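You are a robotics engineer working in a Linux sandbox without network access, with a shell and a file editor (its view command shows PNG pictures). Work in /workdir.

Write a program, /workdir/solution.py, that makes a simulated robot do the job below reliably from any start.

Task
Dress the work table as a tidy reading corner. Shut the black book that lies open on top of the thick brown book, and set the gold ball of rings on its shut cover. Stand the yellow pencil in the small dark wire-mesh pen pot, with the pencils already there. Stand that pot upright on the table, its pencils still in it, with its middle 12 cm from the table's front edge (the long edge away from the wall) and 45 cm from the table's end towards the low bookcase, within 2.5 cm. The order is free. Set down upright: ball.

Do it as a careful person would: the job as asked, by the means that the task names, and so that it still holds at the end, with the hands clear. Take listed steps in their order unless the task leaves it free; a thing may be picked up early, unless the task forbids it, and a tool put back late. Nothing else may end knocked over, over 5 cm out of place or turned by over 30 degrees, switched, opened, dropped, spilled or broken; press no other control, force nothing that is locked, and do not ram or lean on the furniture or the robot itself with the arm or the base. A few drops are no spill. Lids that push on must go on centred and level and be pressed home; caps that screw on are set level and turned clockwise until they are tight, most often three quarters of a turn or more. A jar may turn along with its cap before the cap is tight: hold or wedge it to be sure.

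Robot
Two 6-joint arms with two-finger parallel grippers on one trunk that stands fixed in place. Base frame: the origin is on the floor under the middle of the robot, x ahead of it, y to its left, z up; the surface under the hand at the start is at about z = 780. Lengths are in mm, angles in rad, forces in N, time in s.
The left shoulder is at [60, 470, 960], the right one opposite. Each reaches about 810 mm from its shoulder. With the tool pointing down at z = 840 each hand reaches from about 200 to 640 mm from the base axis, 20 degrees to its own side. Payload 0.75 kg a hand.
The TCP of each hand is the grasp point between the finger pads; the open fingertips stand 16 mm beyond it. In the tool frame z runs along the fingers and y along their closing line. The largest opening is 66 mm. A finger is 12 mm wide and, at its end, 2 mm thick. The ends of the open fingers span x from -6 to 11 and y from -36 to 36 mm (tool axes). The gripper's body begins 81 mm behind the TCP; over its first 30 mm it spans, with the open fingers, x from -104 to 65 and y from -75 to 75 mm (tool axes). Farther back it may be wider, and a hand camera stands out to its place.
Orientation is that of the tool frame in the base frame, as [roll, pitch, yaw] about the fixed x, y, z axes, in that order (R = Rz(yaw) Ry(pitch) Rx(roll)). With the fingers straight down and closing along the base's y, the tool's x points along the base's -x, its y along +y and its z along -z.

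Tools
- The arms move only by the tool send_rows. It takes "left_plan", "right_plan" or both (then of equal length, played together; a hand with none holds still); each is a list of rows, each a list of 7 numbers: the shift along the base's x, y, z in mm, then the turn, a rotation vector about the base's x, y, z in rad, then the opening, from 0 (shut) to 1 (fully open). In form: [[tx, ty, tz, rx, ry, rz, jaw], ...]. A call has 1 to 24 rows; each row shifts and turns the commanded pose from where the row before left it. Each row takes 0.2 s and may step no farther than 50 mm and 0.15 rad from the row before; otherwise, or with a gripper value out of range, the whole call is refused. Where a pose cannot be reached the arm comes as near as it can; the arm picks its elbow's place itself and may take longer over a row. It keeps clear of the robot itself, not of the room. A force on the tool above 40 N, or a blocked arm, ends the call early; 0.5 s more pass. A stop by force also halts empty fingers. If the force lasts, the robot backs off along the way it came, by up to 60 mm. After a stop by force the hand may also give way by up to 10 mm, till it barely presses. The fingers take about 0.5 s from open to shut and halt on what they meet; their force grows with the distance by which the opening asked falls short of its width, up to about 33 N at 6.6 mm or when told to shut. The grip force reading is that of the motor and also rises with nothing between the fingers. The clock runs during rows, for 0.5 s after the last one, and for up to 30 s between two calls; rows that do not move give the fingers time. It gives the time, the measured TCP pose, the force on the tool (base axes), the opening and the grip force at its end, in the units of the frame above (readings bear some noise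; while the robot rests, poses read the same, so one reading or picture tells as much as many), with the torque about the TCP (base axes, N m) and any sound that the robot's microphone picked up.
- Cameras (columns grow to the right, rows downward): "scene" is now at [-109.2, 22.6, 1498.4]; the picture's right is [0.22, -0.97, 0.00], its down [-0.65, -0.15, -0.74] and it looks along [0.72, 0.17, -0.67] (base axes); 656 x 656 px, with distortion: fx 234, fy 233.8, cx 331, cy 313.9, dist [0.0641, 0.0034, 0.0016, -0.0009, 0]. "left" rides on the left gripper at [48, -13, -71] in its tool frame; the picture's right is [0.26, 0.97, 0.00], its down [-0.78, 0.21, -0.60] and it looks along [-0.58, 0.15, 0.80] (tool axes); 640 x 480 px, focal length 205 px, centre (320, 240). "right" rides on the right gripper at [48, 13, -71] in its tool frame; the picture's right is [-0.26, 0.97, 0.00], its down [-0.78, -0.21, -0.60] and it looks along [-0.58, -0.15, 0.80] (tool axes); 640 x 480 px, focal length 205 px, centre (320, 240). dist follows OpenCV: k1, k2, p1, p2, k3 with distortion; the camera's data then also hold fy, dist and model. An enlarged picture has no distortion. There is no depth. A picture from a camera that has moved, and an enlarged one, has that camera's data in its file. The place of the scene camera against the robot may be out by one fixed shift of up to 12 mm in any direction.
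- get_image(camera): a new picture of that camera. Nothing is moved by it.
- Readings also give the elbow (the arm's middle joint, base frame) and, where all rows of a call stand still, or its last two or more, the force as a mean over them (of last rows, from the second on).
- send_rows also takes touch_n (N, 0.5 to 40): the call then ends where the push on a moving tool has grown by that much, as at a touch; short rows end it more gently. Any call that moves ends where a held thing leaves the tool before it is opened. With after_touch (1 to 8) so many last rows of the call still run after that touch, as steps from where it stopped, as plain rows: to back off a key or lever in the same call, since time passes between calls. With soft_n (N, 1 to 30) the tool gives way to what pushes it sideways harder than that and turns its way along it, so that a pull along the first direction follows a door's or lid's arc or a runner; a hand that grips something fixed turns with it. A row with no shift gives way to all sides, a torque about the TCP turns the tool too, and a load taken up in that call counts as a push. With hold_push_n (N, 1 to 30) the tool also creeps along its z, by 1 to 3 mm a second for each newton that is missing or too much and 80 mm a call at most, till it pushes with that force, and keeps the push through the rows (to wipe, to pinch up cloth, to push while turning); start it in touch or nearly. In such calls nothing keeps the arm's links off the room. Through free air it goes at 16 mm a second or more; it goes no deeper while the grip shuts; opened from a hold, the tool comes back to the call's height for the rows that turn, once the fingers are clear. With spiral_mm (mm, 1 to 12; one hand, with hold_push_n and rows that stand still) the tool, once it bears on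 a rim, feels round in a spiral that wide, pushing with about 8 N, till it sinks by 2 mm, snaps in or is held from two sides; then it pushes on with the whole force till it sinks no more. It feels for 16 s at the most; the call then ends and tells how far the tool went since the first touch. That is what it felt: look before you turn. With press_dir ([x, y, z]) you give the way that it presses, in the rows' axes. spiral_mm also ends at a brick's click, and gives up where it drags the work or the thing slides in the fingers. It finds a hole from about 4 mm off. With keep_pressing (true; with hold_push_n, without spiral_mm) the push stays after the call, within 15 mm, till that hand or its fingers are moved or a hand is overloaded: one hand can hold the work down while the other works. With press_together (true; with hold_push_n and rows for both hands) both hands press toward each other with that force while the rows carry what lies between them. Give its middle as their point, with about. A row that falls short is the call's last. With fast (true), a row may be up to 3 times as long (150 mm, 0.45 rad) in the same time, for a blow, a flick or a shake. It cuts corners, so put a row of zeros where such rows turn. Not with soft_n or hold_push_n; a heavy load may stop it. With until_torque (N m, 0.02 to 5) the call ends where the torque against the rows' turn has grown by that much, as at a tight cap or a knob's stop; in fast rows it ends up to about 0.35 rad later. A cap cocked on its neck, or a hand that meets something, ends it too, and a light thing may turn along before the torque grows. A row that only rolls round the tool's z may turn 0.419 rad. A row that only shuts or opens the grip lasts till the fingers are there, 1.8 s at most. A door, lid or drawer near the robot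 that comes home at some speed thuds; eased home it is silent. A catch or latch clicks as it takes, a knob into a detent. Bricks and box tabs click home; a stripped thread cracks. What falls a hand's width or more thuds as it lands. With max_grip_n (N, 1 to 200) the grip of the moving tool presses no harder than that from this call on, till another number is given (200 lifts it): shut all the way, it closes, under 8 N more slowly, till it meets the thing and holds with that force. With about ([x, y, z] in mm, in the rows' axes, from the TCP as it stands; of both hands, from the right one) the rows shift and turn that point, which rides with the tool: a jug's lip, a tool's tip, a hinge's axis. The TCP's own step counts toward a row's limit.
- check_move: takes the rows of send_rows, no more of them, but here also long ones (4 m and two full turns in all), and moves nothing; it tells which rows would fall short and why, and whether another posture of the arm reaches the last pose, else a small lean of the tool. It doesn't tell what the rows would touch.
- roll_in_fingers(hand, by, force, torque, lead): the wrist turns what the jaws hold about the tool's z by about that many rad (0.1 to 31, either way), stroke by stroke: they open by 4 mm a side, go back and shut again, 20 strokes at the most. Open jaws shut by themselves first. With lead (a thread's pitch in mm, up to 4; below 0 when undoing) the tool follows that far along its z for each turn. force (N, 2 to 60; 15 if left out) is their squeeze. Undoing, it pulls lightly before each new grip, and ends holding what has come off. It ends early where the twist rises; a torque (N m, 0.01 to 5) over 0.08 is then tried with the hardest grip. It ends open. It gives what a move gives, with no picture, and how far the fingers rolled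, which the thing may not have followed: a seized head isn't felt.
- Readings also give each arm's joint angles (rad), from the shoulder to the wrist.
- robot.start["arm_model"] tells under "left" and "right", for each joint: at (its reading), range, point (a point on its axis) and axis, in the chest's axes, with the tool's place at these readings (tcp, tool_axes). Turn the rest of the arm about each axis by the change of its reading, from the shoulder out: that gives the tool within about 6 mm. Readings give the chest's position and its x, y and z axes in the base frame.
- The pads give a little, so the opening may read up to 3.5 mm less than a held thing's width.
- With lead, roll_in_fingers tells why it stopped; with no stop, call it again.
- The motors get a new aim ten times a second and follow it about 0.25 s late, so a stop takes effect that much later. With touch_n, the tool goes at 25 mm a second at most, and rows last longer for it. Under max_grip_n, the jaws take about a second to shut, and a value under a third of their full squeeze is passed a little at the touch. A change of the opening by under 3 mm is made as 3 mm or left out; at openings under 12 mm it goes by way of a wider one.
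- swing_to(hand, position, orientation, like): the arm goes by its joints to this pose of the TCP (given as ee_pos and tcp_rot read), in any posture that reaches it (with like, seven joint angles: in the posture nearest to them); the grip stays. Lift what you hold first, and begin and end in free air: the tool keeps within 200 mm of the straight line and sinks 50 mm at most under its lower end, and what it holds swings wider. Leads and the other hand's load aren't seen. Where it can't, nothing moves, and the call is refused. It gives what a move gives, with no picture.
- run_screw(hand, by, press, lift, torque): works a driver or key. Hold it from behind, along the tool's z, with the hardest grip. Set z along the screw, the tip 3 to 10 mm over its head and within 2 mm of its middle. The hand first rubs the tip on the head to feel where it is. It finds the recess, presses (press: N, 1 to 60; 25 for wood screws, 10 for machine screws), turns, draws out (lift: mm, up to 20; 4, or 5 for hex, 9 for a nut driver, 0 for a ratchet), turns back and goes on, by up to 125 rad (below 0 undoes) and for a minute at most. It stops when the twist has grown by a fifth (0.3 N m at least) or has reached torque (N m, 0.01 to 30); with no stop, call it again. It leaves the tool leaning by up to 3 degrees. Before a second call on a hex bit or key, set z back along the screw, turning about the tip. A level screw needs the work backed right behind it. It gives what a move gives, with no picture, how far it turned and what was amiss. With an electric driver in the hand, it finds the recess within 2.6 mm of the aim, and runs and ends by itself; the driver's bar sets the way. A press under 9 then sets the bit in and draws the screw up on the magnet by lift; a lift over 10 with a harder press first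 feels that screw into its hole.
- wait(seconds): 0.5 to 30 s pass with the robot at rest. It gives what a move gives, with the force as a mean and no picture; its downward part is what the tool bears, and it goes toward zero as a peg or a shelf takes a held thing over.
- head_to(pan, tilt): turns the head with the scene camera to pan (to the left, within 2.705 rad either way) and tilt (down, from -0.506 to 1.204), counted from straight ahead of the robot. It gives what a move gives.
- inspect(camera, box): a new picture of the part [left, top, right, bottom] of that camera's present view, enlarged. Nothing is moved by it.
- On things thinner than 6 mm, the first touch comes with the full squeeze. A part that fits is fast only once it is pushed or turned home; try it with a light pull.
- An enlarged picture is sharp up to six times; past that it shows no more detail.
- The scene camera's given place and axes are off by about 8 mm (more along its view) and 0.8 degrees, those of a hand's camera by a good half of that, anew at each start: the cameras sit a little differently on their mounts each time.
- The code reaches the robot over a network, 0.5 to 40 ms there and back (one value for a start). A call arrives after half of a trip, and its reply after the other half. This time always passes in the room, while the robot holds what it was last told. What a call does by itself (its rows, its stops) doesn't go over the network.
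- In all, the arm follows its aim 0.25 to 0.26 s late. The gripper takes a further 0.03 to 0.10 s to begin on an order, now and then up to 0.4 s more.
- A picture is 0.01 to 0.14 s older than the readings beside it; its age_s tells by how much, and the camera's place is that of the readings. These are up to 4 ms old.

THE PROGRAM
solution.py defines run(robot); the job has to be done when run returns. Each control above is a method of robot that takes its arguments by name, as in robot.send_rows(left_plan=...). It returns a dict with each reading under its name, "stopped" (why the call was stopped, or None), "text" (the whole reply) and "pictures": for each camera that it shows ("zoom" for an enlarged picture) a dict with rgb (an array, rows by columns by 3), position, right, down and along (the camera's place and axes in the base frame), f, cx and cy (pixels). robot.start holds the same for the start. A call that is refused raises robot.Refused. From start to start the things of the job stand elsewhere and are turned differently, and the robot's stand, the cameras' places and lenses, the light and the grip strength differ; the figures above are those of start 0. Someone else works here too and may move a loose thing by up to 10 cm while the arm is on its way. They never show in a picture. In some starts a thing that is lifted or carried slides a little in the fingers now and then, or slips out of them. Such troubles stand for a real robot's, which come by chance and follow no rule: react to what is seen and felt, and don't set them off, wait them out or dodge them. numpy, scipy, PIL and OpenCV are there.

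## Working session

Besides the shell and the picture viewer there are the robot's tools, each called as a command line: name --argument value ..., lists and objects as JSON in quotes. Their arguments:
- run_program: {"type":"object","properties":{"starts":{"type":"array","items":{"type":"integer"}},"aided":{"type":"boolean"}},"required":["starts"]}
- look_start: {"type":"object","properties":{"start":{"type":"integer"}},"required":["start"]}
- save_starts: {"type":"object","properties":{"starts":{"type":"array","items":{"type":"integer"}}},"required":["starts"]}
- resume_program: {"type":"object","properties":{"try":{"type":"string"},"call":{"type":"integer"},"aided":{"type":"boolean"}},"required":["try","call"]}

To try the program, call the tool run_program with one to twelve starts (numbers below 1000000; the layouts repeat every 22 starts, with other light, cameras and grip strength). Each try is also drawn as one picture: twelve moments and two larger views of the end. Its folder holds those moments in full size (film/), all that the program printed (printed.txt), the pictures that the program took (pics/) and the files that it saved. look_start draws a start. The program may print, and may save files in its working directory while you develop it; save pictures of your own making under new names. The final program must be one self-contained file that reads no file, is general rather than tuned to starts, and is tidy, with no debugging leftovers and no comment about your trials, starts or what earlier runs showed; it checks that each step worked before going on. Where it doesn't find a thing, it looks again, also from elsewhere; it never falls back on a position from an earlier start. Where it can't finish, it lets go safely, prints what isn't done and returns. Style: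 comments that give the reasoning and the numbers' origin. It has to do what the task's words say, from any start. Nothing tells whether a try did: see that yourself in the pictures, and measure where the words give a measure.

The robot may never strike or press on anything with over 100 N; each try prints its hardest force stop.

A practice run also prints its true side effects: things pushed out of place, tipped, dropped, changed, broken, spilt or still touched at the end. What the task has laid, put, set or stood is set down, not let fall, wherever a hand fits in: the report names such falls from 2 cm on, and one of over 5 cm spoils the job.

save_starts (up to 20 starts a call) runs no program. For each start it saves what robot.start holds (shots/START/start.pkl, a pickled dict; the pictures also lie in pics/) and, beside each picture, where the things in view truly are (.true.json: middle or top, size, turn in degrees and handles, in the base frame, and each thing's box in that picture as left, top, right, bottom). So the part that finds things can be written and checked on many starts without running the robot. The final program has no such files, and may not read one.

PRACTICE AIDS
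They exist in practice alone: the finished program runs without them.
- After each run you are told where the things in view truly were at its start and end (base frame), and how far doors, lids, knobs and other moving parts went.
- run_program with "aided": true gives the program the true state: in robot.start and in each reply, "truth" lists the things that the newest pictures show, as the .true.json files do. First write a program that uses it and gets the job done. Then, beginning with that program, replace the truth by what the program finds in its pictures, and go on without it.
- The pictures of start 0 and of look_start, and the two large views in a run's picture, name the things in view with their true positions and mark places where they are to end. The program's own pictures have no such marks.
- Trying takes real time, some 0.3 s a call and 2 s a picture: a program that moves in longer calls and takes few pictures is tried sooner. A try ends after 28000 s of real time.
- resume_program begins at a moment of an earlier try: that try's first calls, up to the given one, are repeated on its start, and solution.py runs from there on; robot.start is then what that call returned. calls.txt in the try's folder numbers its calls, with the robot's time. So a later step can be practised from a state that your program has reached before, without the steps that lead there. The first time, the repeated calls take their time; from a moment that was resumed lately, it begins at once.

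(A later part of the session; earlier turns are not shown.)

```bash
cd /workdir && cat src/40_things.py
```

```text
# ---------------------------------------------------------------- finding the things

def ramp(values, low, high):
    return np.clip((values - low) / (high - low), 0, 1).astype(np.float32)


def on_map(view, image, height):
    """An image of the view's size as a map of the level plane at `height`."""
    points = np.concatenate([MAP_XY, np.full(MAP_SHAPE + (1,), height, np.float32)], -1)
    return sample(image, view.project(points))


def find_corner(view):
    """The table's front left corner, and the directions towards the wall and towards that end."""
    tone = off_wood(view, 2.0)
    # The floor beside the table is greyer and darker; the cloth, at the end, is yellower.
    top = ramp(tone[..., 0] + tone[..., 1], -0.15, 0.1) + ramp(tone[..., 2], -0.4, 0.2)
    along, inward = np.linspace(20, 420, 30), np.linspace(15, 220, 20)
    edge = np.concatenate([np.outer(along, [0, -1, 0]), np.outer(inward, [1, 0, 0])])
    inside = np.repeat([[1.0, 0, 0], [0, -1.0, 0]], [len(along), len(inward)], axis=0)

    def placed(x, points):
        return points @ np.swapaxes(yaw(x[..., 2]), -1, -2) + (x * [1, 1, 0] + TABLE_Z * UP)[..., None, :]

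    def score(x):
        pixels = np.array([view.project(placed(x, edge + d * inside)) for d in (-12, -5, 5, 12)])
        values = sample(top, pixels)
        steps = np.clip(values[2:].min(0) - values[:2].max(0), -0.3, 0.3) * view.shows(pixels).all(0)
        return steps.mean(1) / 0.3

    tried = lattice(np.arange(130, 420, 4), np.arange(380, 800, 4), [0.0])
    x, contrast = climb(score, tried[score(tried).argmax()], [4, 4, 0.02], 2)
    x, share = fit_edges([view], lambda x, *_, **__: (placed(x, edge), np.cross(UP, inside), True),
                         x, [10, 10, 0.03], (6, 3))
    if contrast < 0.3 or share < 0.5:
        raise Failed("the table's corner is not in view")
    return np.array([x[0], x[1], TABLE_Z]), heading(x[2]), heading(x[2] + np.pi / 2)


class Book:
    """The black book: the middle of its hinge, the heading from there to the pages' far edge,
    and how far the cover is open. The sizes are measured in pictures of it."""

    LENGTH, WIDTH, BOARD, TOP = 221.0, 136.0, 2.5, 839.0
    PAGE = (107.0, 132.0, 836.5)  # half its length, its far edge, its height

    def __init__(self, x):
        self.x = np.array(x, float)
        self.hinge = np.array([x[0], x[1], self.TOP])
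        self.out, self.side, self.angle = heading(x[2]), heading(x[2] + np.pi / 2), x[3]
        self.middle = self.hinge + self.out * (self.WIDTH / 2 - 4)

    def radial(self, angle):
        return np.multiply.outer(np.cos(angle), self.out) + np.multiply.outer(np.sin(angle), UP)

    def cover_corners(self):
        """Those of its inner face."""
        half, far = self.side * self.LENGTH / 2, self.radial(self.angle) * self.WIDTH
        inward = self.radial(self.angle - np.pi / 2) * self.BOARD
        return self.hinge + inward + np.array([-half, far - half, far + half, half])

    def page_corners(self):
        half, far = self.side * self.PAGE[0], self.out * self.PAGE[1]
        return self.hinge + np.array([-half, far - half, far + half, half]) + (self.PAGE[2] - self.TOP) * UP

    def outline(self):
        cover, page = self.cover_corners(), self.page_corners()
        return outline_points([(cover[k], cover[(k + 1) % 4]) for k in range(4)]
                              + [(page[k], page[k + 1]) for k in range(3)], 16)

    def stack_distance(self, points):
        """From both books without the cover. The brown one is 239 by 155 and ends at z = 820."""
        axes = self.out, self.side, UP
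        return np.minimum(box_distance(points, self.hinge, axes, [-9, -111, -60], [136, 111, -2.5]),
                          box_distance(points, self.hinge, axes, [-24, -122, -60], [140, 122, -19]))

    def distance(self, points):
        axes = self.radial(self.angle), self.side, self.radial(self.angle - np.pi / 2)
        return np.minimum(self.stack_distance(points),
                          box_distance(points, self.hinge, axes, [0, -111, 0], [self.WIDTH, 111, self.BOARD]))


def whiteness(view):
    """Paper has a third more blue than the wood, and is less than half as warm."""
    tone = off_wood(view)
    return ramp(tone[..., 2] - tone[..., 1], 0.05, 0.2) * ramp(-tone[..., 0] - tone[..., 1], 0.1, 0.2)


def guess_open_book(views):
    """The largest white patch, turned in the two ways that put the print on its pages."""
    white = np.max([on_map(view, whiteness(view), Book.TOP) for view in views], axis=0) > 0.5
    patch = cv2.morphologyEx(white.astype(np.uint8), cv2.MORPH_CLOSE, disc(2))
    contours = cv2.findContours(patch, cv2.RETR_EXTERNAL, cv2.CHAIN_APPROX_SIMPLE)[0]
    patch = cv2.drawContours(patch, contours, -1, 1, -1)
    patch = cv2.morphologyEx(patch, cv2.MORPH_OPEN, disc(45))  # takes out the index cards
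    count, labels, stats, _ = cv2.connectedComponentsWithStats(patch)
    if count < 2 or stats[1:, 4].max() < 35000:
        raise Failed("no open book is in view")
    patch = (labels == 1 + stats[1:, 4].argmax()).astype(np.uint8)
    middle, _, degrees = cv2.minAreaRect(np.argwhere(patch).astype(np.float32))
    ink = cv2.morphologyEx(mosaic(views, Book.TOP)[0][..., 1], cv2.MORPH_BLACKHAT, disc(4)) > 25
    marks = np.argwhere(ink & (cv2.erode(patch, disc(15)) > 0))
    if len(marks) < 30:
        raise Failed("the book's pages can't be told from its cover")
    # The hinge may show as a dark line too, so marks near the middle don't count.
    headings = np.radians(degrees) + np.arange(4) * np.pi / 2
    printed = ((marks - middle) @ heading(headings)[:, :2].T > 25).sum(0)
    return [Book([*map_points(middle)[:2], headings[k + 2 * (printed[k + 2] > printed[k])], np.pi]) for k in (0, 1)]


def fit_open_book(view, guesses):
    """Fits the open book's outline. Gives the book, and by how much the map has to be scaled."""
    white = rise(blur(whiteness(view), 3))

    def contrast(x):
        book = Book(x)
        pixels, normals = view.across(*book.outline())
        normals *= np.sign(((view.project(book.hinge) - pixels) * normals).sum(1, keepdims=True))
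        return np.delete(white(pixels, 6 * normals), np.s_[48:64]).mean()  # all but the hinge

    def score(tried):
        return np.array([contrast(x) for x in tried])

    def model(x, *_, **__):
        points, directions = Book(x[:4]).outline()
        return MAP_PIVOT + (points - MAP_PIVOT) / x[4], directions, True

    fits = []
    for guess in guesses:
        shifts = lattice(np.arange(-30, 31, 6), [-8, 0, 8], [0], np.radians(np.arange(140, 186, 5)))
        shifts[:, :3] = shifts[:, :3] @ yaw(guess.x[2]).T
        tried = guess.x * [1, 1, 1, 0] + shifts
        x = climb(score, tried[score(tried).argmax()], [4, 4, 0.02, 0.05], 2)[0]
        # The side of the block of pages may pass for a part of the page.
        fits += [fit_edges([view], model, [*(x[:2] + shift * guess.out[:2]), *x[2:], 1.0],
                           [20, 20, 0.1, 0.2, 0.03], (5, 3, 2)) for shift in (-6, 0, 6)]
    x, share = max(fits, key=lambda fit: fit[1])
    if share < 0.6:
        raise Failed("the open book's outline can't be made out")
    return Book(x[:4]), x[4]


def find_shut_book(view, book):
    """The shut book, within 11 cm and half a rad of where it was: a dark grey oblong, where the
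    book under it is redder and the one behind it lighter and narrower."""
    red, yellow, light = np.moveaxis(off_wood(view), -1, 0)
    black = blur(ramp(-red, 0.0, 0.07) * ramp(-yellow, 0.08, 0.16) * (0.5 + 0.5 * ramp(-light, 0.3, 0.5)), 3)
    corners = np.array([[-8, -110.5, 0], [136, -110.5, 0], [136, 110.5, 0], [-8, 110.5, 0]])
    rim, directions = outline_points(np.stack([corners, np.roll(corners, -1, 0)], 1), 12)
    outward = np.cross(directions, UP)

    def score(x):
        spin = np.swapaxes(yaw(x[:, 2]), 1, 2)
        points, out = rim @ spin + (x * [1, 1, 0] + Book.TOP * UP)[:, None], outward @ spin
        # A side that faces the camera belongs to the outline down to the brown book, 19 lower.
        facing = ((view.place - points) * out).sum(-1, keepdims=True) > 0
        inner, outer = [sum(sample(black, view.project(start + step * out)) for step in steps)
                        for start, steps in ((points, (-4, -12)), (points - 19 * facing * UP, (4, 12)))]
        return (inner - outer).mean(1) / 2

    tried = book.x[:3] + lattice(np.arange(-112, 113, 8), np.arange(-112, 113, 8), np.arange(-0.5, 0.51, 0.1))
    x, contrast = climb(score, tried[score(tried).argmax()], [4, 4, 0.05], 2)
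    if contrast < 0.35:
        raise Failed("the black book is not in view, open or shut")
    return Book([*x, 0.0])


def find_book(views, zoom, last):
    """The book, open or shut. Shut, it is like others, and is known by where it was last seen."""
    try:
        guesses = guess_open_book(views)
    except Failed:
        if last is None:
            raise
        return find_shut_book(zoom(last.middle, 250), last)
    return fit_open_book(zoom(guesses[0].hinge, 210), guesses)[0]


class Pot:
    """The pen pot: the middle of its foot, and the two ends of each pencil that stands in it."""

    RADIUS, HEIGHT, FLOOR = 38.5, 98.0, 3.0  # to the middle of the rim's wire; it is 80 across

    def __init__(self, foot, pencils):
        self.foot, self.pencils = foot, pencils

    def pencil_distance(self, points):
        return np.min([line_distance(points, *ends) for ends in self.pencils], axis=0) - Pencil.RADIUS

    def distance(self, points):
        local = points - self.foot
        body = np.maximum(norm(local[..., :2]) - 40, local[..., 2] - self.HEIGHT)
        return np.minimum(body, self.pencil_distance(points))


def leaning(foot, x):
    """The ends of pencils in the pot at `foot` that reach from the foot of its wall at one
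    heading over its rim at another."""
    low = foot + 32 * heading(x[..., 0]) + 6 * UP
    return low, low + 2 * Pencil.HALF * unit(foot + 32 * heading(x[..., 1]) + Pot.HEIGHT * UP - low)


def find_leaning(view, paint, foot):
    """The ends of the pencil of some paint in the pot."""
    scale = view.f / norm(foot - view.place)
    paint, shares = blur(paint, 2 * scale), np.linspace(0.14, 0.9, 40)[:, None]

    def score(x):
        low, high = leaning(foot, x)
        pixels = view.project(low[:, None] + shares * (high - low)[:, None])
        painted = (sample(paint, pixels).mean(1) - 0.1) * norm(pixels[:, -1] - pixels[:, 0]) / scale
        # A pencil slides until it lies nearly right across the pot.
        return painted - 15 * (1 + np.cos(x[:, 1] - x[:, 0]))

    tried = lattice(*[np.arange(0, 2 * np.pi, 0.1)] * 2)
    return leaning(foot, climb(score, tried[score(tried).argmax()], [0.05, 0.05], 1)[0])


def pot_score(view, sigma):
    """Gives a score for feet of the pot: a grey wire circle above a dark grey disc."""
    tone = off_wood(view, sigma)
    grey = ramp(-tone[..., 0] - tone[..., 1], 0.05, 0.3)
    dark = ramp(-tone[..., 2], 0.4, 0.9)
    out = ring(1.0, 40)[0]
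    wire = blur(grey * (0.5 + 0.5 * dark), sigma)
    floor = blur(grey * dark, sigma)

    def score(feet):
        def at(image, radius, height):
            return sample(image, view.project(feet[:, None] + radius * out + height * UP))

        rim = at(wire, Pot.RADIUS, Pot.HEIGHT - 2) - at(wire, Pot.RADIUS + 7, Pot.HEIGHT - 2)
        foot = at(floor, Pot.RADIUS - 6, 3) - at(floor, Pot.RADIUS + 7, 3)
        return np.sqrt(np.maximum(rim.mean(1), 0) * np.maximum(foot.mean(1), 0))

    return score


def pot_near(view, foot):
    """The score of the best foot for the pot near a given one, at the same height, and that foot."""
    foot, value = climb(pot_score(view, 0.7), foot, [3, 3, 0])
    return value, foot


def spot_pot(views):
    """Where the pot's foot is on the table."""
    found = [(0.0, None)]
    for view in views:
        feet = map_points(lattice(np.arange(0, MAP_SHAPE[0], 5), np.arange(0, MAP_SHAPE[1], 5)))
        feet = feet[view.shows(view.project(feet)) & view.shows(view.project(feet + Pot.HEIGHT * UP))]
        if len(feet):
            found.append(pot_near(view, feet[pot_score(view, 1.5)(feet).argmax()]))
    value, foot = max(found, key=lambda one: one[0])
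    if value < 0.25:
        raise Failed("the pen pot is not in view")
    return foot


def find_pot(views, zoom):
    view = zoom(spot_pot(views) + 70 * UP, 120)
    foot, tone = spot_pot([view]), off_wood(view)
    paints = ramp(tone[..., 0], 0.3, 0.7), ramp(-tone[..., 1], 0.45, 0.7)  # red and blue
    return Pot(foot, np.array([find_leaning(view, paint, foot) for paint in paints]))


class Pencil:
    """The yellow pencil: its middle, and the direction of its point."""

    HALF, RADIUS = 86.0, 4.0

    def __init__(self, middle, direction):
        self.middle, self.direction = middle, direction
        self.ends = middle + np.outer([-self.HALF, self.HALF], direction)
        self.stands = abs(direction[2]) > 0.5

    def moved(self, old, new):
        """Where it is after the hand that holds it has gone from one pose to another."""
        spin = new[1] @ old[1].T
        return Pencil(new[0] + spin @ (self.middle - old[0]), spin @ self.direction)


def pencil_cues(view):
    """Its paint is yellower than the wood, and less red than wood or cloth even where it glints."""
    tone = off_wood(view, 0.7)
    paint = ramp(-tone[..., 0], 0.02, 0.1) * ramp(tone[..., 1], -0.08, 0.0) + ramp(tone[..., 1], 0.1, 0.6)
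    paint *= ramp(tone[..., 0], -0.35, -0.22) * ramp(tone[..., 2], -0.9, -0.5)  # neither green nor dark
    rubber = ramp(tone[..., 0], 0.05, 0.2) * ramp(-tone[..., 1], -0.1, 0.05)
    return paint, rubber


def pencil_score(view):
    """Gives a score for the pencil's middles and directions, about 1 where it is. From the middle,
    paint runs from -62 to 70 with ferrule and bare wood beyond, and the rubber sits at -81."""
    paint, rubber = [blur(cue, 1.0) for cue in pencil_cues(view)]
    along = np.concatenate([np.linspace(-60, 68, 33), [-68, 76, -81]])[:, None]

    def score(middles, directions):
        points = middles[:, None] + along * directions[:, None]
        aside = unit(np.cross(directions[:, None], points - view.place))
        on, left, right = [sum(sample(paint, view.project(points + (d + e) * aside)) for e in (-2, 2)) / 2
                           for d in (0, -9, 9)]
        ridge = np.maximum(on - (left + right) / 2 - abs(left - right) / 4, -0.2)
        return (0.5 * ridge[:, :-3].mean(1) - 0.04 * ridge[:, -3:-1].sum(1)
                + 0.15 * sample(rubber, view.project(points[:, -1])))

    return score


def lying_pencil(view, pot):
    """The best score for a pencil that lies on the table clear of the pot, and that pencil."""
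    height, score = TABLE_Z + Pencil.RADIUS, pencil_score(view)
    paint = on_map(view, pencil_cues(view)[0], height)
    narrow = (cv2.morphologyEx(paint, cv2.MORPH_TOPHAT, disc(7)) > 0.55).astype(np.uint8)
    lines = cv2.HoughLinesP(narrow, 1, np.pi / 180, 45, minLineLength=50, maxLineGap=4)
    if lines is None:
        return 0.0, None

    def placed(x):
        return x * [1, 1, 0] + height * UP, heading(x[..., 2])

    def possible(x):
        middles, directions = placed(x)
        along = np.clip(((pot.foot - middles) * directions).sum(1, keepdims=True), -Pencil.HALF, Pencil.HALF)
        return score(middles, directions) * (norm(middles + along * directions - pot.foot) > Pot.RADIUS - 6)

    ends = map_points(lines.reshape(-1, 2, 2)[:200, :, ::-1], height)
    tried = np.array([[*((a + b) / 2 + slide * unit(b - a))[:2], azimuth(sign * (b - a))]
                      for a, b in ends for sign in (-1, 1) for slide in range(-48, 49, 4)])
    x, value = climb(possible, tried[possible(tried).argmax()], [3, 3, 0.04])
    return value, Pencil(*placed(x))


def standing_pencil(view, pot):
    """The best score for a pencil that stands on the pot's floor and passes its rim, and that pencil."""
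    spots = lattice(*[np.arange(-33, 34, 6.0)] * 2, [0])
    spots = spots[norm(spots) < 36]
    low, high = spots[lattice(*[np.arange(len(spots))] * 2).T]
    ups = unit(high - low + (Pot.HEIGHT - 6) * UP)
    middles, directions = np.tile(pot.foot + low + 6 * UP + Pencil.HALF * ups, (2, 1)), np.concatenate([ups, -ups])
    values = pencil_score(view)(middles, directions)
    return values.max(), Pencil(middles[values.argmax()], directions[values.argmax()])


def find_pencil(views, zoom, pot):
    """In full view it scores 0.6 or more. Other things score up to 0.3 as a lying pencil and 0.2
    as a standing one, which the pot's mesh and its other pencils hide in part."""
    value, pencil = standing_pencil(zoom(pot.foot + 70 * UP, 120), pot)
    if value > 0.5:
        return pencil  # seen against the table, it might also pass for one that lies behind the pot
    found = [(value + 0.1, pencil)]
    value, pencil = max((lying_pencil(view, pot) for view in views), key=lambda one: one[0])
    if value > 0.33:
        found.append(lying_pencil(zoom(pencil.middle, 125), pot))
    value, pencil = max(found, key=lambda one: one[0])
    if value < 0.4:
        raise Failed("the yellow pencil is not in view")
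    return pencil


def refit_pencil(view, pencil, pivot, axis, ranges):
    """Seeks the pencil within ranges of a slide along itself, a slide across and a turn about an
    axis through a pivot, whichever way it points. Gives it and its score."""
    likeness = pencil_score(view)
    across = np.cross(axis, pencil.direction)

    def placed(x):
        spin = turn(x[..., 2:] * axis)
        slid = pencil.middle - pivot + x[..., :1] * pencil.direction + x[..., 1:2] * across
        return pivot + spun(spin, slid), spin @ pencil.direction

    def score(x):
        middles, directions = placed(x)
        value = np.maximum(likeness(middles, directions), likeness(middles, -directions))
        return value - 0.03 * ((x / ranges) ** 2).sum(1)

    steps = np.array([4, 2.5, 0.03])
    tried = lattice(*[np.arange(-(size // step), size // step + 1) * step for size, step in zip(ranges, steps)])
    x, value = climb(score, tried[score(tried).argmax()], steps / 2, 2)
    return Pencil(*placed(x)), value
```

```bash
cd /workdir && cat src/45_ball.py src/50_plans.py
```

```text
class Ball:
    """The ball of rings, as measured in pictures: five bands round one middle. In its own axes,
    x runs through the two pins and y is the normal of the dark outer ring, on which it stands.
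    The second ring is riveted to that one; the other three swivel on the pins."""

    RADII = np.array([48.0, 46.75, 45.2, 43.65, 42.7])
    BAND = 9.3
    RIVETED = unit([-0.879, 0.469, 0.088])
    SPREAD = np.radians([84.0, -62.0, 24.0])  # the swivel rings' angles while nothing has turned them
    UPRIGHT = unit([0.410, 0.0, 0.912])  # standing upright, the pins slope by 24.2 degrees
    STANDS = 48.5  # the height of its middle when it stands

    def __init__(self, middle, axes, swivels):
        self.middle, self.axes, self.swivels = middle, axes, swivels
        own = [[0, 1, 0], self.RIVETED] + [[0, np.cos(angle), np.sin(angle)] for angle in swivels]
        self.normals = np.array(own) @ axes.T
        self.up = axes @ self.UPRIGHT
        self.tilt = np.arccos(np.clip(self.up[2], -1, 1))

    def moved(self, old, new):
        """Where it is after the hand that holds it has gone from one pose to another."""
        spin = new[1] @ old[1].T
        return Ball(new[0] + spin @ (self.middle - old[0]), spin @ self.axes, self.swivels)

    def edges(self, count):
        points, directions = band_edges(self.normals, self.RADII[:len(self.normals)], count)
        return self.middle + points.reshape(-1, 3), directions.reshape(-1, 3)

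    def gap(self, points, without):
        """The distance of points from all its bands but one."""
        points = points - self.middle
        heights = points @ np.delete(self.normals, without, 0).T
        radii = np.sqrt(np.maximum((points ** 2).sum(-1, keepdims=True) - heights ** 2, 0))
        return np.hypot(np.maximum(abs(heights) - self.BAND / 2, 0), radii - np.delete(self.RADII, without)).min(-1)

    def in_sight(self, points, eye):
        """Which points no band hides from the eye."""
        rays, eye = unit(points - eye), eye - self.middle
        reach, clear = norm(points - self.middle - eye), True
        for normal, radius in zip(self.normals, self.RADII):
            slope, height = rays @ normal, eye @ normal
            a, b, c = 1 - slope ** 2, rays @ eye - slope * height, eye @ eye - height ** 2 - radius ** 2
            root = np.sqrt(np.maximum(b * b - a * c, 0))
            for hit in ((-b - root) / a, (-b + root) / a):
                clear &= ~((root > 0) & (abs(height + hit * slope) < self.BAND / 2 + 0.5) & (hit < reach - 1.5))
        return clear


def band_edges(normals, radii, count):
    """Points on both edges of bands round the origin, and the edges' directions: (band, point, 3)."""
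    out = ring(1.0, count)[0] @ frames_round(normals)
    middles, half = out * np.reshape(radii, (-1, 1, 1)), normals[:, None] * Ball.BAND / 2
    return np.concatenate([middles - half, middles + half], 1), np.tile(np.cross(normals[:, None], out), (1, 2, 1))


def gold_score(view):
    """Gives a score for the ball's middles: brass up to its outline and none beyond. The brass is
    yellower or darker than the wood, but neither grey nor as yellow as cards and cloth."""
    red, yellow, light = np.moveaxis(off_wood(view, 0.7), -1, 0)
    gold = (ramp(yellow - 0.25 * light, 0.12, 0.2) * ramp(yellow, -0.1, -0.04) * ramp(-yellow, -0.8, -0.55)
            * ramp(red, -0.15, -0.08))
    gold = blur(cv2.morphologyEx(gold, cv2.MORPH_OPEN, disc(1)), 2)
    out = ring(1.0, 36)[0]

    def score(middles):
        around = out @ frames_round(unit(middles - view.place))
        return sum(weight * sample(gold, view.project(middles[:, None] + radius * around)).mean(1)
                   for radius, weight in ((20, 0.2), (32, 0.3), (39, 0.3), (44, 0.3), (49, -1), (52, -1), (58, -0.5)))

    return score


def spot_ball(views, height):
    """Where the ball's middle is, if it is at about this height."""
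    best = 0.0, None
    for view in views:
        middles = map_points(lattice(np.arange(0, 600, 8), np.arange(0, MAP_SHAPE[1], 8)), height)
        middles = middles[view.shows(view.project(middles))]
        if len(middles):
            score = gold_score(view)
            middle, value = climb(score, middles[score(middles).argmax()], [4, 4, 0], 2)
            best = max(best, (value, middle), key=lambda found: found[0])
    if best[0] < 0.12:
        raise Failed("the ball is not in view")
    return best[1]


def centre_ball(views, middle):
    """The middle near a given one on which several views agree best."""
    scores = [gold_score(view) for view in views]
    return climb(lambda middles: sum(score(middles) for score in scores), middle, [6, 6, 6], 3)[0]


def ridge_field(view, middle, sharpness):
    """Edges that stand out from their neighbours within some mm. Near the ball's outline any band
    would find edges of its own direction otherwise."""
    scale = view.f / ((middle - view.place) @ view.axes[:, 2])
    field = edge_field(view.rgb, max(0.3 * scale, 1.0))
    field /= norm(field)[..., None] + 0.02
    return blur(field, sharpness * scale) - blur(field, 3.5 * sharpness * scale), scale


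def ring_votes(view, middle, normals):
    """How well a band with each of the normals fits a view, for each ring's radius, once the
    middle is shifted across the view to where the best bands fit best; and that shift."""
    field, scale = ridge_field(view, middle, 0.7)

    def outlines(radius):
        points, directions = band_edges(normals, radius, 28)
        return [part.astype(np.float32) for part in view.across(middle + points, directions)]

    def votes(outline, shift):
        return edge_strength(field, outline[0] + shift, outline[1]).mean(1)

    outline = outlines(46.5)
    shifts = lattice(*[np.arange(-2, 2.1, 1.0) * scale] * 2).astype(np.float32)
    shift = max(shifts, key=lambda shift: np.sort(votes(outline, shift))[-10:].sum())
    return np.array([votes(outlines(radius), shift) for radius in Ball.RADII]), view.axes[:, :2] @ shift / scale


def guess_ball(views, middle, count):
    """The likeliest turns of the ball's two fixed rings, and how far each view has them shifted."""
    heights = (np.arange(2500) + 0.5) / 2500  # normals 3 degrees apart, on a golden spiral
    normals = turn(np.arange(2500)[:, None] * 2.39996 * UP)[..., 0] * np.sqrt(1 - heights ** 2)[:, None]
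    normals[:, 2] = heights
    votes, shifts = zip(*[ring_votes(view, middle, normals) for view in views])
    votes = np.tile(np.mean(votes, axis=0), 2)
    pins = np.concatenate([normals, -normals])
    nearest = cKDTree(pins)
    # Each way of the pins has a fan of normals, 3 degrees apart, for the rings that hold them.
    fan = ring(1.0, 120)[0] @ frames_round(pins)
    frames = np.stack(np.broadcast_arrays(pins[:, None], fan, np.cross(pins[:, None], fan)), -1)
    fan_votes = votes[:, nearest.query(fan)[1]]
    total = fan_votes[0] + votes[1, nearest.query(frames @ Ball.RIVETED)[1]]
    # Four rings meet at the pins: the four best of the fan that lie 9 degrees apart.
    rest = fan_votes.max(0)[:, :60]
    for _ in range(4):
        total += 0.7 * rest.max(1, keepdims=True)
        rest = np.where(abs((np.arange(60) - rest.argmax(1)[:, None] + 30) % 60 - 30) < 3, -1, rest)
    balls = []
    for index in np.argsort(-total, axis=None)[:3000]:
        axes = frames[divmod(index, 120)]
        if len(balls) < count and all(np.sum(axes * ball.axes) < 1 + 2 * np.cos(0.15) for ball in balls):
            balls.append(Ball(middle, axes, []))
    return balls, np.array(shifts)


def fit_ball(views, ball, shifts, reaches):
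    """Fits the ball's edges; each view may be shifted by a millimetre or two. Gives the ball,
    the views' shifts and the share of the edges that were found."""
    def parts(x):
        return Ball(x[:3], turn(x[3:6]) @ ball.axes, x[6:6 + len(ball.swivels)]), x[-3 * len(views):].reshape(-1, 3)

    def model(x, view, sight=True):
        guess, shift = parts(x)[0], parts(x)[1][views.index(view)]
        points, directions = guess.edges(60)
        return points + shift, directions, sight and guess.in_sight(points, view.place - shift)

    x = np.concatenate([ball.middle, np.zeros(3), ball.swivels, np.ravel(shifts)])
    x, share = fit_edges(views, model, x, [6.0] * 3 + [0.1] * (3 + len(ball.swivels)) + [1.0] * 3 * len(views), reaches)
    return *parts(x), share


def with_swivels(views, fields, ball, shifts):
    """Adds the swivel rings, each at the angle at which a band of its radius fits best."""
    angles = np.radians(np.arange(0, 180, 1.0))
    fan = Ball(ball.middle, ball.axes, angles).normals[2:]
    swivels = []
    for radius in Ball.RADII[2:]:
        points, directions = band_edges(fan, radius, 60)
        known, votes = Ball(ball.middle, ball.axes, swivels), 0
        for view, field, shift in zip(views, fields, shifts):
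            clear = known.in_sight(ball.middle + points, view.place - shift)
            strength = edge_strength(field, *view.across(ball.middle + shift + points, directions))
            votes += ((strength - 0.02) * clear).mean(1)
        swivels.append(angles[votes.argmax()])
    return Ball(ball.middle, ball.axes, np.array(swivels))


def find_ball(views, middle):
    """The ball's whole pose from several views, given its middle within about 4 mm. Gives what
    fit_ball does; the share is over 0.7 for the right pose and under 0.65 for any other."""
    guesses, first_shifts = guess_ball(views, middle, 8)
    fields = [ridge_field(view, middle, 0.3)[0] for view in views]

    def complete(guess, shifts):
        ball, shifts, _ = fit_ball(views, Ball(guess.middle, guess.axes, []), shifts, (2.5, 1.5, 1.0))
        return fit_ball(views, with_swivels(views, fields, ball, shifts), shifts, (1.5, 1.0))

    fits = [complete(guess, first_shifts) for guess in guesses]
    # Half a turn about the rivets leaves the fixed rings as they were and moves the pins by 11 degrees.
    ball, shifts, _ = max(fits, key=lambda fit: fit[2])
    fits.append(complete(Ball(ball.middle, turn(np.pi * unit(np.cross(*ball.normals[:2]))) @ ball.axes, []), shifts))
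    # A ring seen on edge fits any radius, so the rings' even spread gets a hearing of its own.
    ball, shifts, _ = max(fits, key=lambda fit: fit[2])
    fits.append(fit_ball(views, Ball(ball.middle, ball.axes, Ball.SPREAD), shifts, (1.5, 1.0)))
    return max(fits, key=lambda fit: fit[2])


def refit_ball(view, ball, pose, ranges):
    """Seeks the ball in one near view, within ranges of shifts along a hand's axes and of a turn
    about its closing line. From so near, its size tells its distance to half a millimetre."""
    place, axes = pose
    tried = lattice(*[np.arange(-size, size + 0.001, step) for size, step in zip(ranges, (2, 2, 2, 0.02))])
    places, spins = place + tried[:, :3] @ axes.T, turn(tried[:, 3:] * axes[:, 1])
    points, directions = ball.edges(24)
    pixels, normals = view.across(places[:, None] + (points - place) @ np.swapaxes(spins, 1, 2),
                                  directions @ np.swapaxes(spins, 1, 2))
    best = (edge_strength(ridge_field(view, ball.middle, 0.8)[0], pixels, normals) * view.shows(pixels)).mean(1).argmax()
    fits = [fit_ball([view], guess, np.zeros((1, 3)), (4, 2.5, 1.5, 1.0))
            for guess in (ball, ball.moved(pose, (places[best], spins[best] @ axes)))]
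    found, shifts, share = max(fits, key=lambda fit: fit[2])
    # The right pose finds over 0.65 of its edges, a wrong one under 0.45.
    if share < 0.55:
        raise Failed("the ball is not where it should be")
    return Ball(found.middle + shifts[0], found.axes, found.swivels)


# ---------------------------------------------------------------- choosing how to take hold

def finger_points(opening, backs):
    """Points on each of the tapering fingers, in the tip's axes, at these distances from their ends."""
    side, back, across, thick = lattice([-1, 1], backs, [0, 0.5, 1], [0, 1]).T
    return np.column_stack([across * (10 + 0.365 * back) - 5 - 0.145 * back,
                            side * (opening / 2 + thick * (1.4 + 0.38 * back)), -back]).reshape(2, -1, 3)


def hand_points(opening):
    """Points on the hand in the tip's axes: the fingers, then the body with the bracket on its
    -x side, the camera on its +x side, and the wrist."""
    return np.concatenate([*finger_points(opening, [0, 4, 8, 14, 22, 32, 45, 60, 80]),
                           lattice([-35, 0, 35], np.linspace(-75, 75, 7), [-97, -124, -150]),
                           lattice([-60, -82, -104], [-24, 0, 24], [-97, -135]),
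                           lattice([45, 68], [-35, 0, 35], [-75, -100]),
                           *[ring(38, 8)[0] - back * UP for back in (180, 215, 250)]])


def clearance(places, axes, opening, distances):
    """How clear of things the hand is at each pose. Its place is known best at the fingers'
    ends, so each point has to keep away by a further tenth of its distance from there."""
    points = hand_points(opening)
    world = places[..., None, :] + points @ np.swapaxes(axes, -1, -2)
    return (np.min([distance(world) for distance in distances], axis=0) + 0.1 * points[:, 2]).min(-1)


def above_table(points):
    return points[..., 2] - TABLE_Z


class Plan:
    """An arm and the poses that it is to go through, with the numbers that they came from."""

    def __init__(self, cost, arm, places, axes, x):
        self.cost, self.arm, self.poses, self.x = cost, arm, list(zip(places, axes)), x


def choose(arms, tried, places, axes, costs, crowding, what):
    """The best of the paths (path, pose) that an arm can follow. To its own cost each adds that of
    crowding(indices), which is dearer to work out, of an awkward posture and of having failed."""
    best = None
    order = np.argsort(costs)
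    for batch in np.array_split(order, len(order) // 150 + 1):
        if best and best.cost < costs[batch[0]]:
            break
        total = costs[batch] + crowding(batch)
        for arm in arms:
            near = (norm(places[batch] - 216 * axes[batch][..., 2] - arm.chain.shoulder) < 610).all(1)
            near &= total < (best.cost if best else np.inf)
            k = batch[near]
            if not len(k):
                continue
            q, slack = arm.posture(places[k], axes[k])
            slack = np.where(abs(np.diff(q, axis=1)).max((1, 2)) < 2.0, slack.min(1), -1)
            value = np.where(slack > 0.08, total[near] + 3 * np.maximum(0.45 - slack, 0), np.inf)
            for place, frame in arm.approaches:
                value += (norm(places[k, 0] - place) < 30) & (norm(turn_vector(axes[k, 0] @ frame.T)) < 0.3)
            if value.min() < (best.cost if best else np.inf):
                index = k[value.argmin()]
                best = Plan(value.min(), arm, places[index], axes[index], tried[index])
    if best is None:
        raise Failed(f"no arm has a clear way to {what}")
    return best


def crowded(gap, least, ample):
    """The cost of a gap: none when it is ample, and no way through under the least."""
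    return np.where(gap < least, np.inf, 3 * np.clip((ample - gap) / (ample - least), 0, 1) ** 2)


FORK_ENTRY, FORK_OPENING, FORK_DEPTH = 52.0, 40.0, 24.0


def fork_poses(book, x, angles):
    """Poses of the hand as a fork over a side edge of the cover: it slopes down along the hinge
    and rolls with the cover. x: the edge (-1 or 1), which way up the hand is (-1 or 1), the
    distance from the hinge, the slope, and how much the hand is skewed at the start and the end."""
    edge, flip, radius, slope, first, last = x.T[:, :, None, None]
    skew = last + (first - last) * angles[..., None] / book.angle
    along = (-edge * book.side * np.cos(skew) + book.out * np.sin(skew)) * np.cos(slope) - UP * np.sin(slope)
    normal = book.radial(angles - np.pi / 2)
    axes = tool_frame(along, flip * normal)
    # The cover runs askew between the fingers, with equal play to both.
    sine = (along * normal).sum(-1, keepdims=True)
    aside = flip * axes[..., 1] * sine / np.sqrt(1 - sine ** 2) / 2
    rim = book.hinge + radius * book.radial(angles) + edge * book.side * Book.LENGTH / 2 + normal * Book.BOARD / 2
    return rim + FORK_DEPTH * (along - aside), axes


def plan_cover(arms, book, things):
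    """The fork's way in (two poses), round (ten) and out (two)."""
    skews = np.linspace(-0.6, 0.6, 7)
    tried = lattice([-1, 1], [-1, 1], [50, 65, 80, 95], [0.5, 0.65, 0.8], skews, skews)
    radius, slope = tried[:, 2], tried[:, 3]
    # At the end the lower finger is 5 above the page; it draws out level and lets the cover down.
    lowest = FORK_DEPTH / 2 * np.sin(slope) + (FORK_OPENING / 2 + 1.4) * np.cos(slope) + 1.2
    end = np.arcsin((Book.PAGE[2] + 5 + lowest - Book.TOP) / radius)
    shares = np.array([1, 1, *np.linspace(1, 0, 10), 0, 0])
    places, axes = fork_poses(book, tried, end[:, None] + np.outer(book.angle - end, shares))
    places[:, :2] -= axes[:, :2, :, 2] * [[80], [45]]
    places[:, -2:] -= 30 * unit(axes[:, -2:, :, 2] * [1, 1, 0])
    places[:, -1] -= 45 * axes[:, -1, :, 2]
    # With the camera uppermost half way round, the hand sees the table throughout.
    costs = (1.0 * (axes[:, 7, 2, 0] < 0) + abs(radius - 80) / 30 + 3 * (slope - 0.5)
             + 1.5 * abs(tried[:, 4:]).sum(1))

    def crowding(k):
        return (crowded(clearance(places[k], axes[k], FORK_ENTRY, [above_table] + things).min(1), 0, 20)
                + crowded(clearance(places[k, :6], axes[k, :6], FORK_ENTRY, [book.stack_distance]).min(1), 0, 10))

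    return choose(arms, tried, places, axes, costs, crowding, "the cover")


POT_OPENING, POT_DEPTH, POT_LIFT = 30.0, 24.0, 17.0


def plan_pot(arms, pot, goal, things):
    """The pot is wider than the hand opens, so its wall is pinched. The poses: above the hold,
    at it, lifted, over the goal, down, and above that."""
    tried = lattice(np.arange(0, 2 * np.pi, np.pi / 12), np.linspace(-0.6, 0.6, 7), [-1, 1], [-0.5, 0, 0.5])
    bearing, lean, flip, twist = tried.T[:, :, None]
    out, tangent = heading(bearing[:, 0]), heading(bearing[:, 0] + np.pi / 2)
    held = tool_frame(tangent * np.sin(lean) - UP * np.cos(lean), flip * out)
    # Leaning fingers cross the wall aslant; the middle of that stretch is square to the wall.
    hold = out * Pot.RADIUS + tangent * POT_DEPTH / 2 * np.tan(lean) + (Pot.HEIGHT - POT_DEPTH) * UP
    spin = yaw(twist[:, 0])
    places = np.stack([pot.foot + hold] * 3 + [goal + spun(spin, hold)] * 3, 1)
    places += np.outer([65, 0, POT_LIFT, POT_LIFT, 0, 65], UP)
    axes = np.stack([held] * 3 + [spin @ held] * 3, 1)
    costs = (3 * lean ** 2 + abs(twist))[:, 0]

    def crowding(k):
        return (crowded(clearance(places[k, :2], axes[k, :2], POT_OPENING, [pot.pencil_distance]).min(1), 0, 15)
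                + crowded(clearance(places[k], axes[k], POT_OPENING, things).min(1), 0, 20))

    return choose(arms, tried, places, axes, costs, crowding, "the pot")


PENCIL_OPENING, PENCIL_NARROW = 24.0, 13.0


def plan_pencil(arm, pencil, table, things):
    """The pencil is taken near the end that is to be its top, by a hand that leans towards that
    end: standing it up then leaves the hand sloping down, with its camera on top. The poses: above
    the hold, on the table with the fingers wide and narrow, tipped, and drawn clear of the cloth.
    x begins with the way (-1 or 1) of the end that is to go down."""
    tried = lattice([-1, 1], [108, 118, 128, 138], np.arange(0.15, 0.86, 0.1), np.linspace(-0.45, 0.45, 7))
    way, length, lean, roll = tried.T[:, :, None]
    down = way * pencil.direction
    aside = np.cross(UP, down)
    axes = turn(roll * down) @ tool_frame(down * np.sin(lean) - UP * np.cos(lean), aside)
    grip = pencil.middle - down * (length - Pencil.HALF)

    def covered(middles):
        """How much of the table round these points of the pencil is not bare wood."""
        along, across = lattice([-10, 0, 10], [-17, -12, 12, 17]).T[:, :, None]
        points = middles[:, None] + along * down[:, None] + across * aside[:, None]
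        return 1 - sample(table.wood, map_pixels(points)).mean(1, keepdims=True)

    # The fingers' lower corners rest on the table, so that the pads reach under the pencil's middle.
    wide, narrow = [grip * [1, 1, 0] + 2 * down + UP * (TABLE_Z + 5 * np.sin(lean) + (opening / 2 + 1.4) * abs(np.sin(roll)))
                    for opening in (PENCIL_OPENING, PENCIL_NARROW)]
    # An end that lies on the cloth may be snagged in it, and would lift it. That end is tipped
    # 8 down and drawn out lengthwise, so that the table wipes the cloth off.
    snag = 1.0 * (covered(pencil.middle - 75 * down) > 0.3) - (covered(pencil.middle + 75 * down) > 0.3)
    tipped = turn(aside * 8 * abs(snag) / (length - (1 + snag) * Pencil.HALF)) @ axes
    places = np.stack([wide + 60 * UP, wide, narrow, narrow, narrow + 45 * snag * down], 1)
    axes = np.stack([axes] * 3 + [tipped] * 2, 1)
    # Only bare wood should be under the fingers, or they would take the cloth along. The pinch
    # can press a snagged end down only from near by. Point up is how the other pencils stand.
    costs = (6 * covered(grip) + 2 * (snag < 0) + 0.5 * (way > 0) + abs(length - 128) / 20
             + 3 * abs(lean - 0.55) + 3 * abs(roll) + 20 * roll ** 2)

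    def crowding(k):
        return crowded(clearance(places[k], axes[k], PENCIL_OPENING, things).min(1), 0, 20)

    return choose([arm], tried, places, axes, costs[:, 0], crowding, "the pencil")


def plan_standing(arm, pencil, pot, things):
    """How the arm stands the pencil that it holds, lower end first, on the freest spot of the
    pot's floor. The poses: with that end over the rim, just over the floor, and the hand drawn back."""
    spots = pot.foot + lattice(np.arange(-30, 31, 2), np.arange(-30, 31, 2), [0])
    shadows = Pot(pot.foot, pot.pencils * [1, 1, 0] + TABLE_Z * UP)
    spot = spots[np.minimum(Pot.RADIUS - 2 - norm(spots - pot.foot), shadows.pencil_distance(spots)).argmax()]
    place, held = arm.pose
    tried = lattice(np.arange(-np.pi, np.pi, np.pi / 12), [4, 10, 16])
    spin = yaw(tried[:, 0]) @ shortest_turn(pencil.direction, -UP)
    places = spot + np.outer(Pot.FLOOR + tried[:, 1], UP) + spin @ (place - pencil.middle - Pencil.HALF * pencil.direction)
    axes = np.stack([spin @ held] * 3, 1)
    places = np.stack([places + (Pot.HEIGHT + 15) * UP, places, places - 50 * axes[:, 0, :, 2]], 1)
    # Side on to the head, the pencil shows how it has slid in the fingers.
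    costs = tried[:, 1] / 6 + 1.5 * (1 - abs(axes[:, 0, 0, 1])) + norm(turn_vector(spin)) / 4

    def crowding(k):
        return crowded(clearance(places[k], axes[k], PENCIL_OPENING, things + [pot.distance]).min(1), 0, 15)

    return choose([arm], tried, places, axes, costs, crowding, "the pot's mouth")


BALL_OPENING, BALL_DEPTH, BALL_LIFT = 20.0, 6.0, 15.0


def ball_holds(ball):
    """Pinches across the band of one of the two fixed rings, in the ball's axes: their numbers,
    places, axes and costs. The other rings leave the fingers room only away from the pins."""
    tried = lattice([0, 1], np.arange(0, 2 * np.pi, np.pi / 24), np.linspace(-0.8, 0.8, 9), [-1, 1])
    own = Ball(np.zeros(3), np.eye(3), ball.swivels)
    which, lean = tried[:, 0].astype(int), tried[:, 2:3]
    frames = frames_round(own.normals[which])
    out, normal = spun(np.swapaxes(frames, 1, 2), heading(tried[:, 1])), frames[:, 2]
    axes = tool_frame(np.cross(normal, out) * np.sin(lean) - out * np.cos(lean), tried[:, 3:] * normal)
    places = out * Ball.RADII[which, None] + BALL_DEPTH * axes[:, :, 2]
    fingers = np.concatenate([*finger_points(BALL_OPENING, [0, 3, 6, 10, 15, 22]), *finger_points(Ball.BAND, [0, 3])])
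    points = places[:, None] + fingers @ np.swapaxes(axes, 1, 2)
    gaps = np.where(which, own.gap(points, 1).min(1), own.gap(points, 0).min(1))
    # Held at its own top, the ball hangs upright without twisting the pinch.
    costs = crowded(gaps, 0.5, 6) + 3 * np.arccos(np.clip(out @ Ball.UPRIGHT, -1, 1)) + 1.5 * abs(lean[:, 0])
    keep = np.isfinite(costs)
    return tried[keep], places[keep], axes[keep], costs[keep]


def plan_ball(arms, ball, spot, things):
    """A hold from which the hand can stand the ball upright on a spot. The poses: before the hold,
    at it, lifted as high as the spot asks, turning (three), over the spot and on it."""
    holds, own_places, own_axes, costs = ball_holds(ball)
    offsets, axes = own_places @ ball.axes.T, ball.axes @ own_axes
    for back in (0, 35):
        gaps = clearance(ball.middle + offsets - back * axes[:, :, 2], axes, BALL_OPENING, things + [above_table])
        costs = costs + crowded(gaps, 0, 15) / 2
    tried = lattice(np.flatnonzero(np.isfinite(costs)), np.linspace(-1.6, 1.6, 9))
    if not len(tried):
        raise Failed("the ball lies so that no ring can be pinched")
    k = tried[:, 0].astype(int)
    standing = spot + Ball.STANDS * UP
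    lifted = np.append(ball.middle[:2], max(standing[2], ball.middle[2]) + BALL_LIFT)
    middles = np.array([ball.middle] * 2 + [lifted] * 4 + [standing + BALL_LIFT * UP, standing])
    whole = turn_vector(yaw(tried[:, 1]) @ shortest_turn(ball.up, UP))
    spins = turn(whole[:, None] * np.array([0, 0, 0, 1 / 3, 2 / 3, 1, 1, 1])[:, None])
    places, axes = middles + spun(spins, offsets[k, None]), spins @ axes[k, None]
    places[:, 0] -= 35 * axes[:, 0, :, 2]

    def crowding(k):
        return crowded(clearance(places[k, 3:], axes[k, 3:], BALL_OPENING, things + [above_table]).min(1), 0, 15)

    return choose(arms, np.column_stack([holds[k], tried[:, 1]]), places, axes, costs[k] + norm(whole), crowding,
                  "the ball")
```

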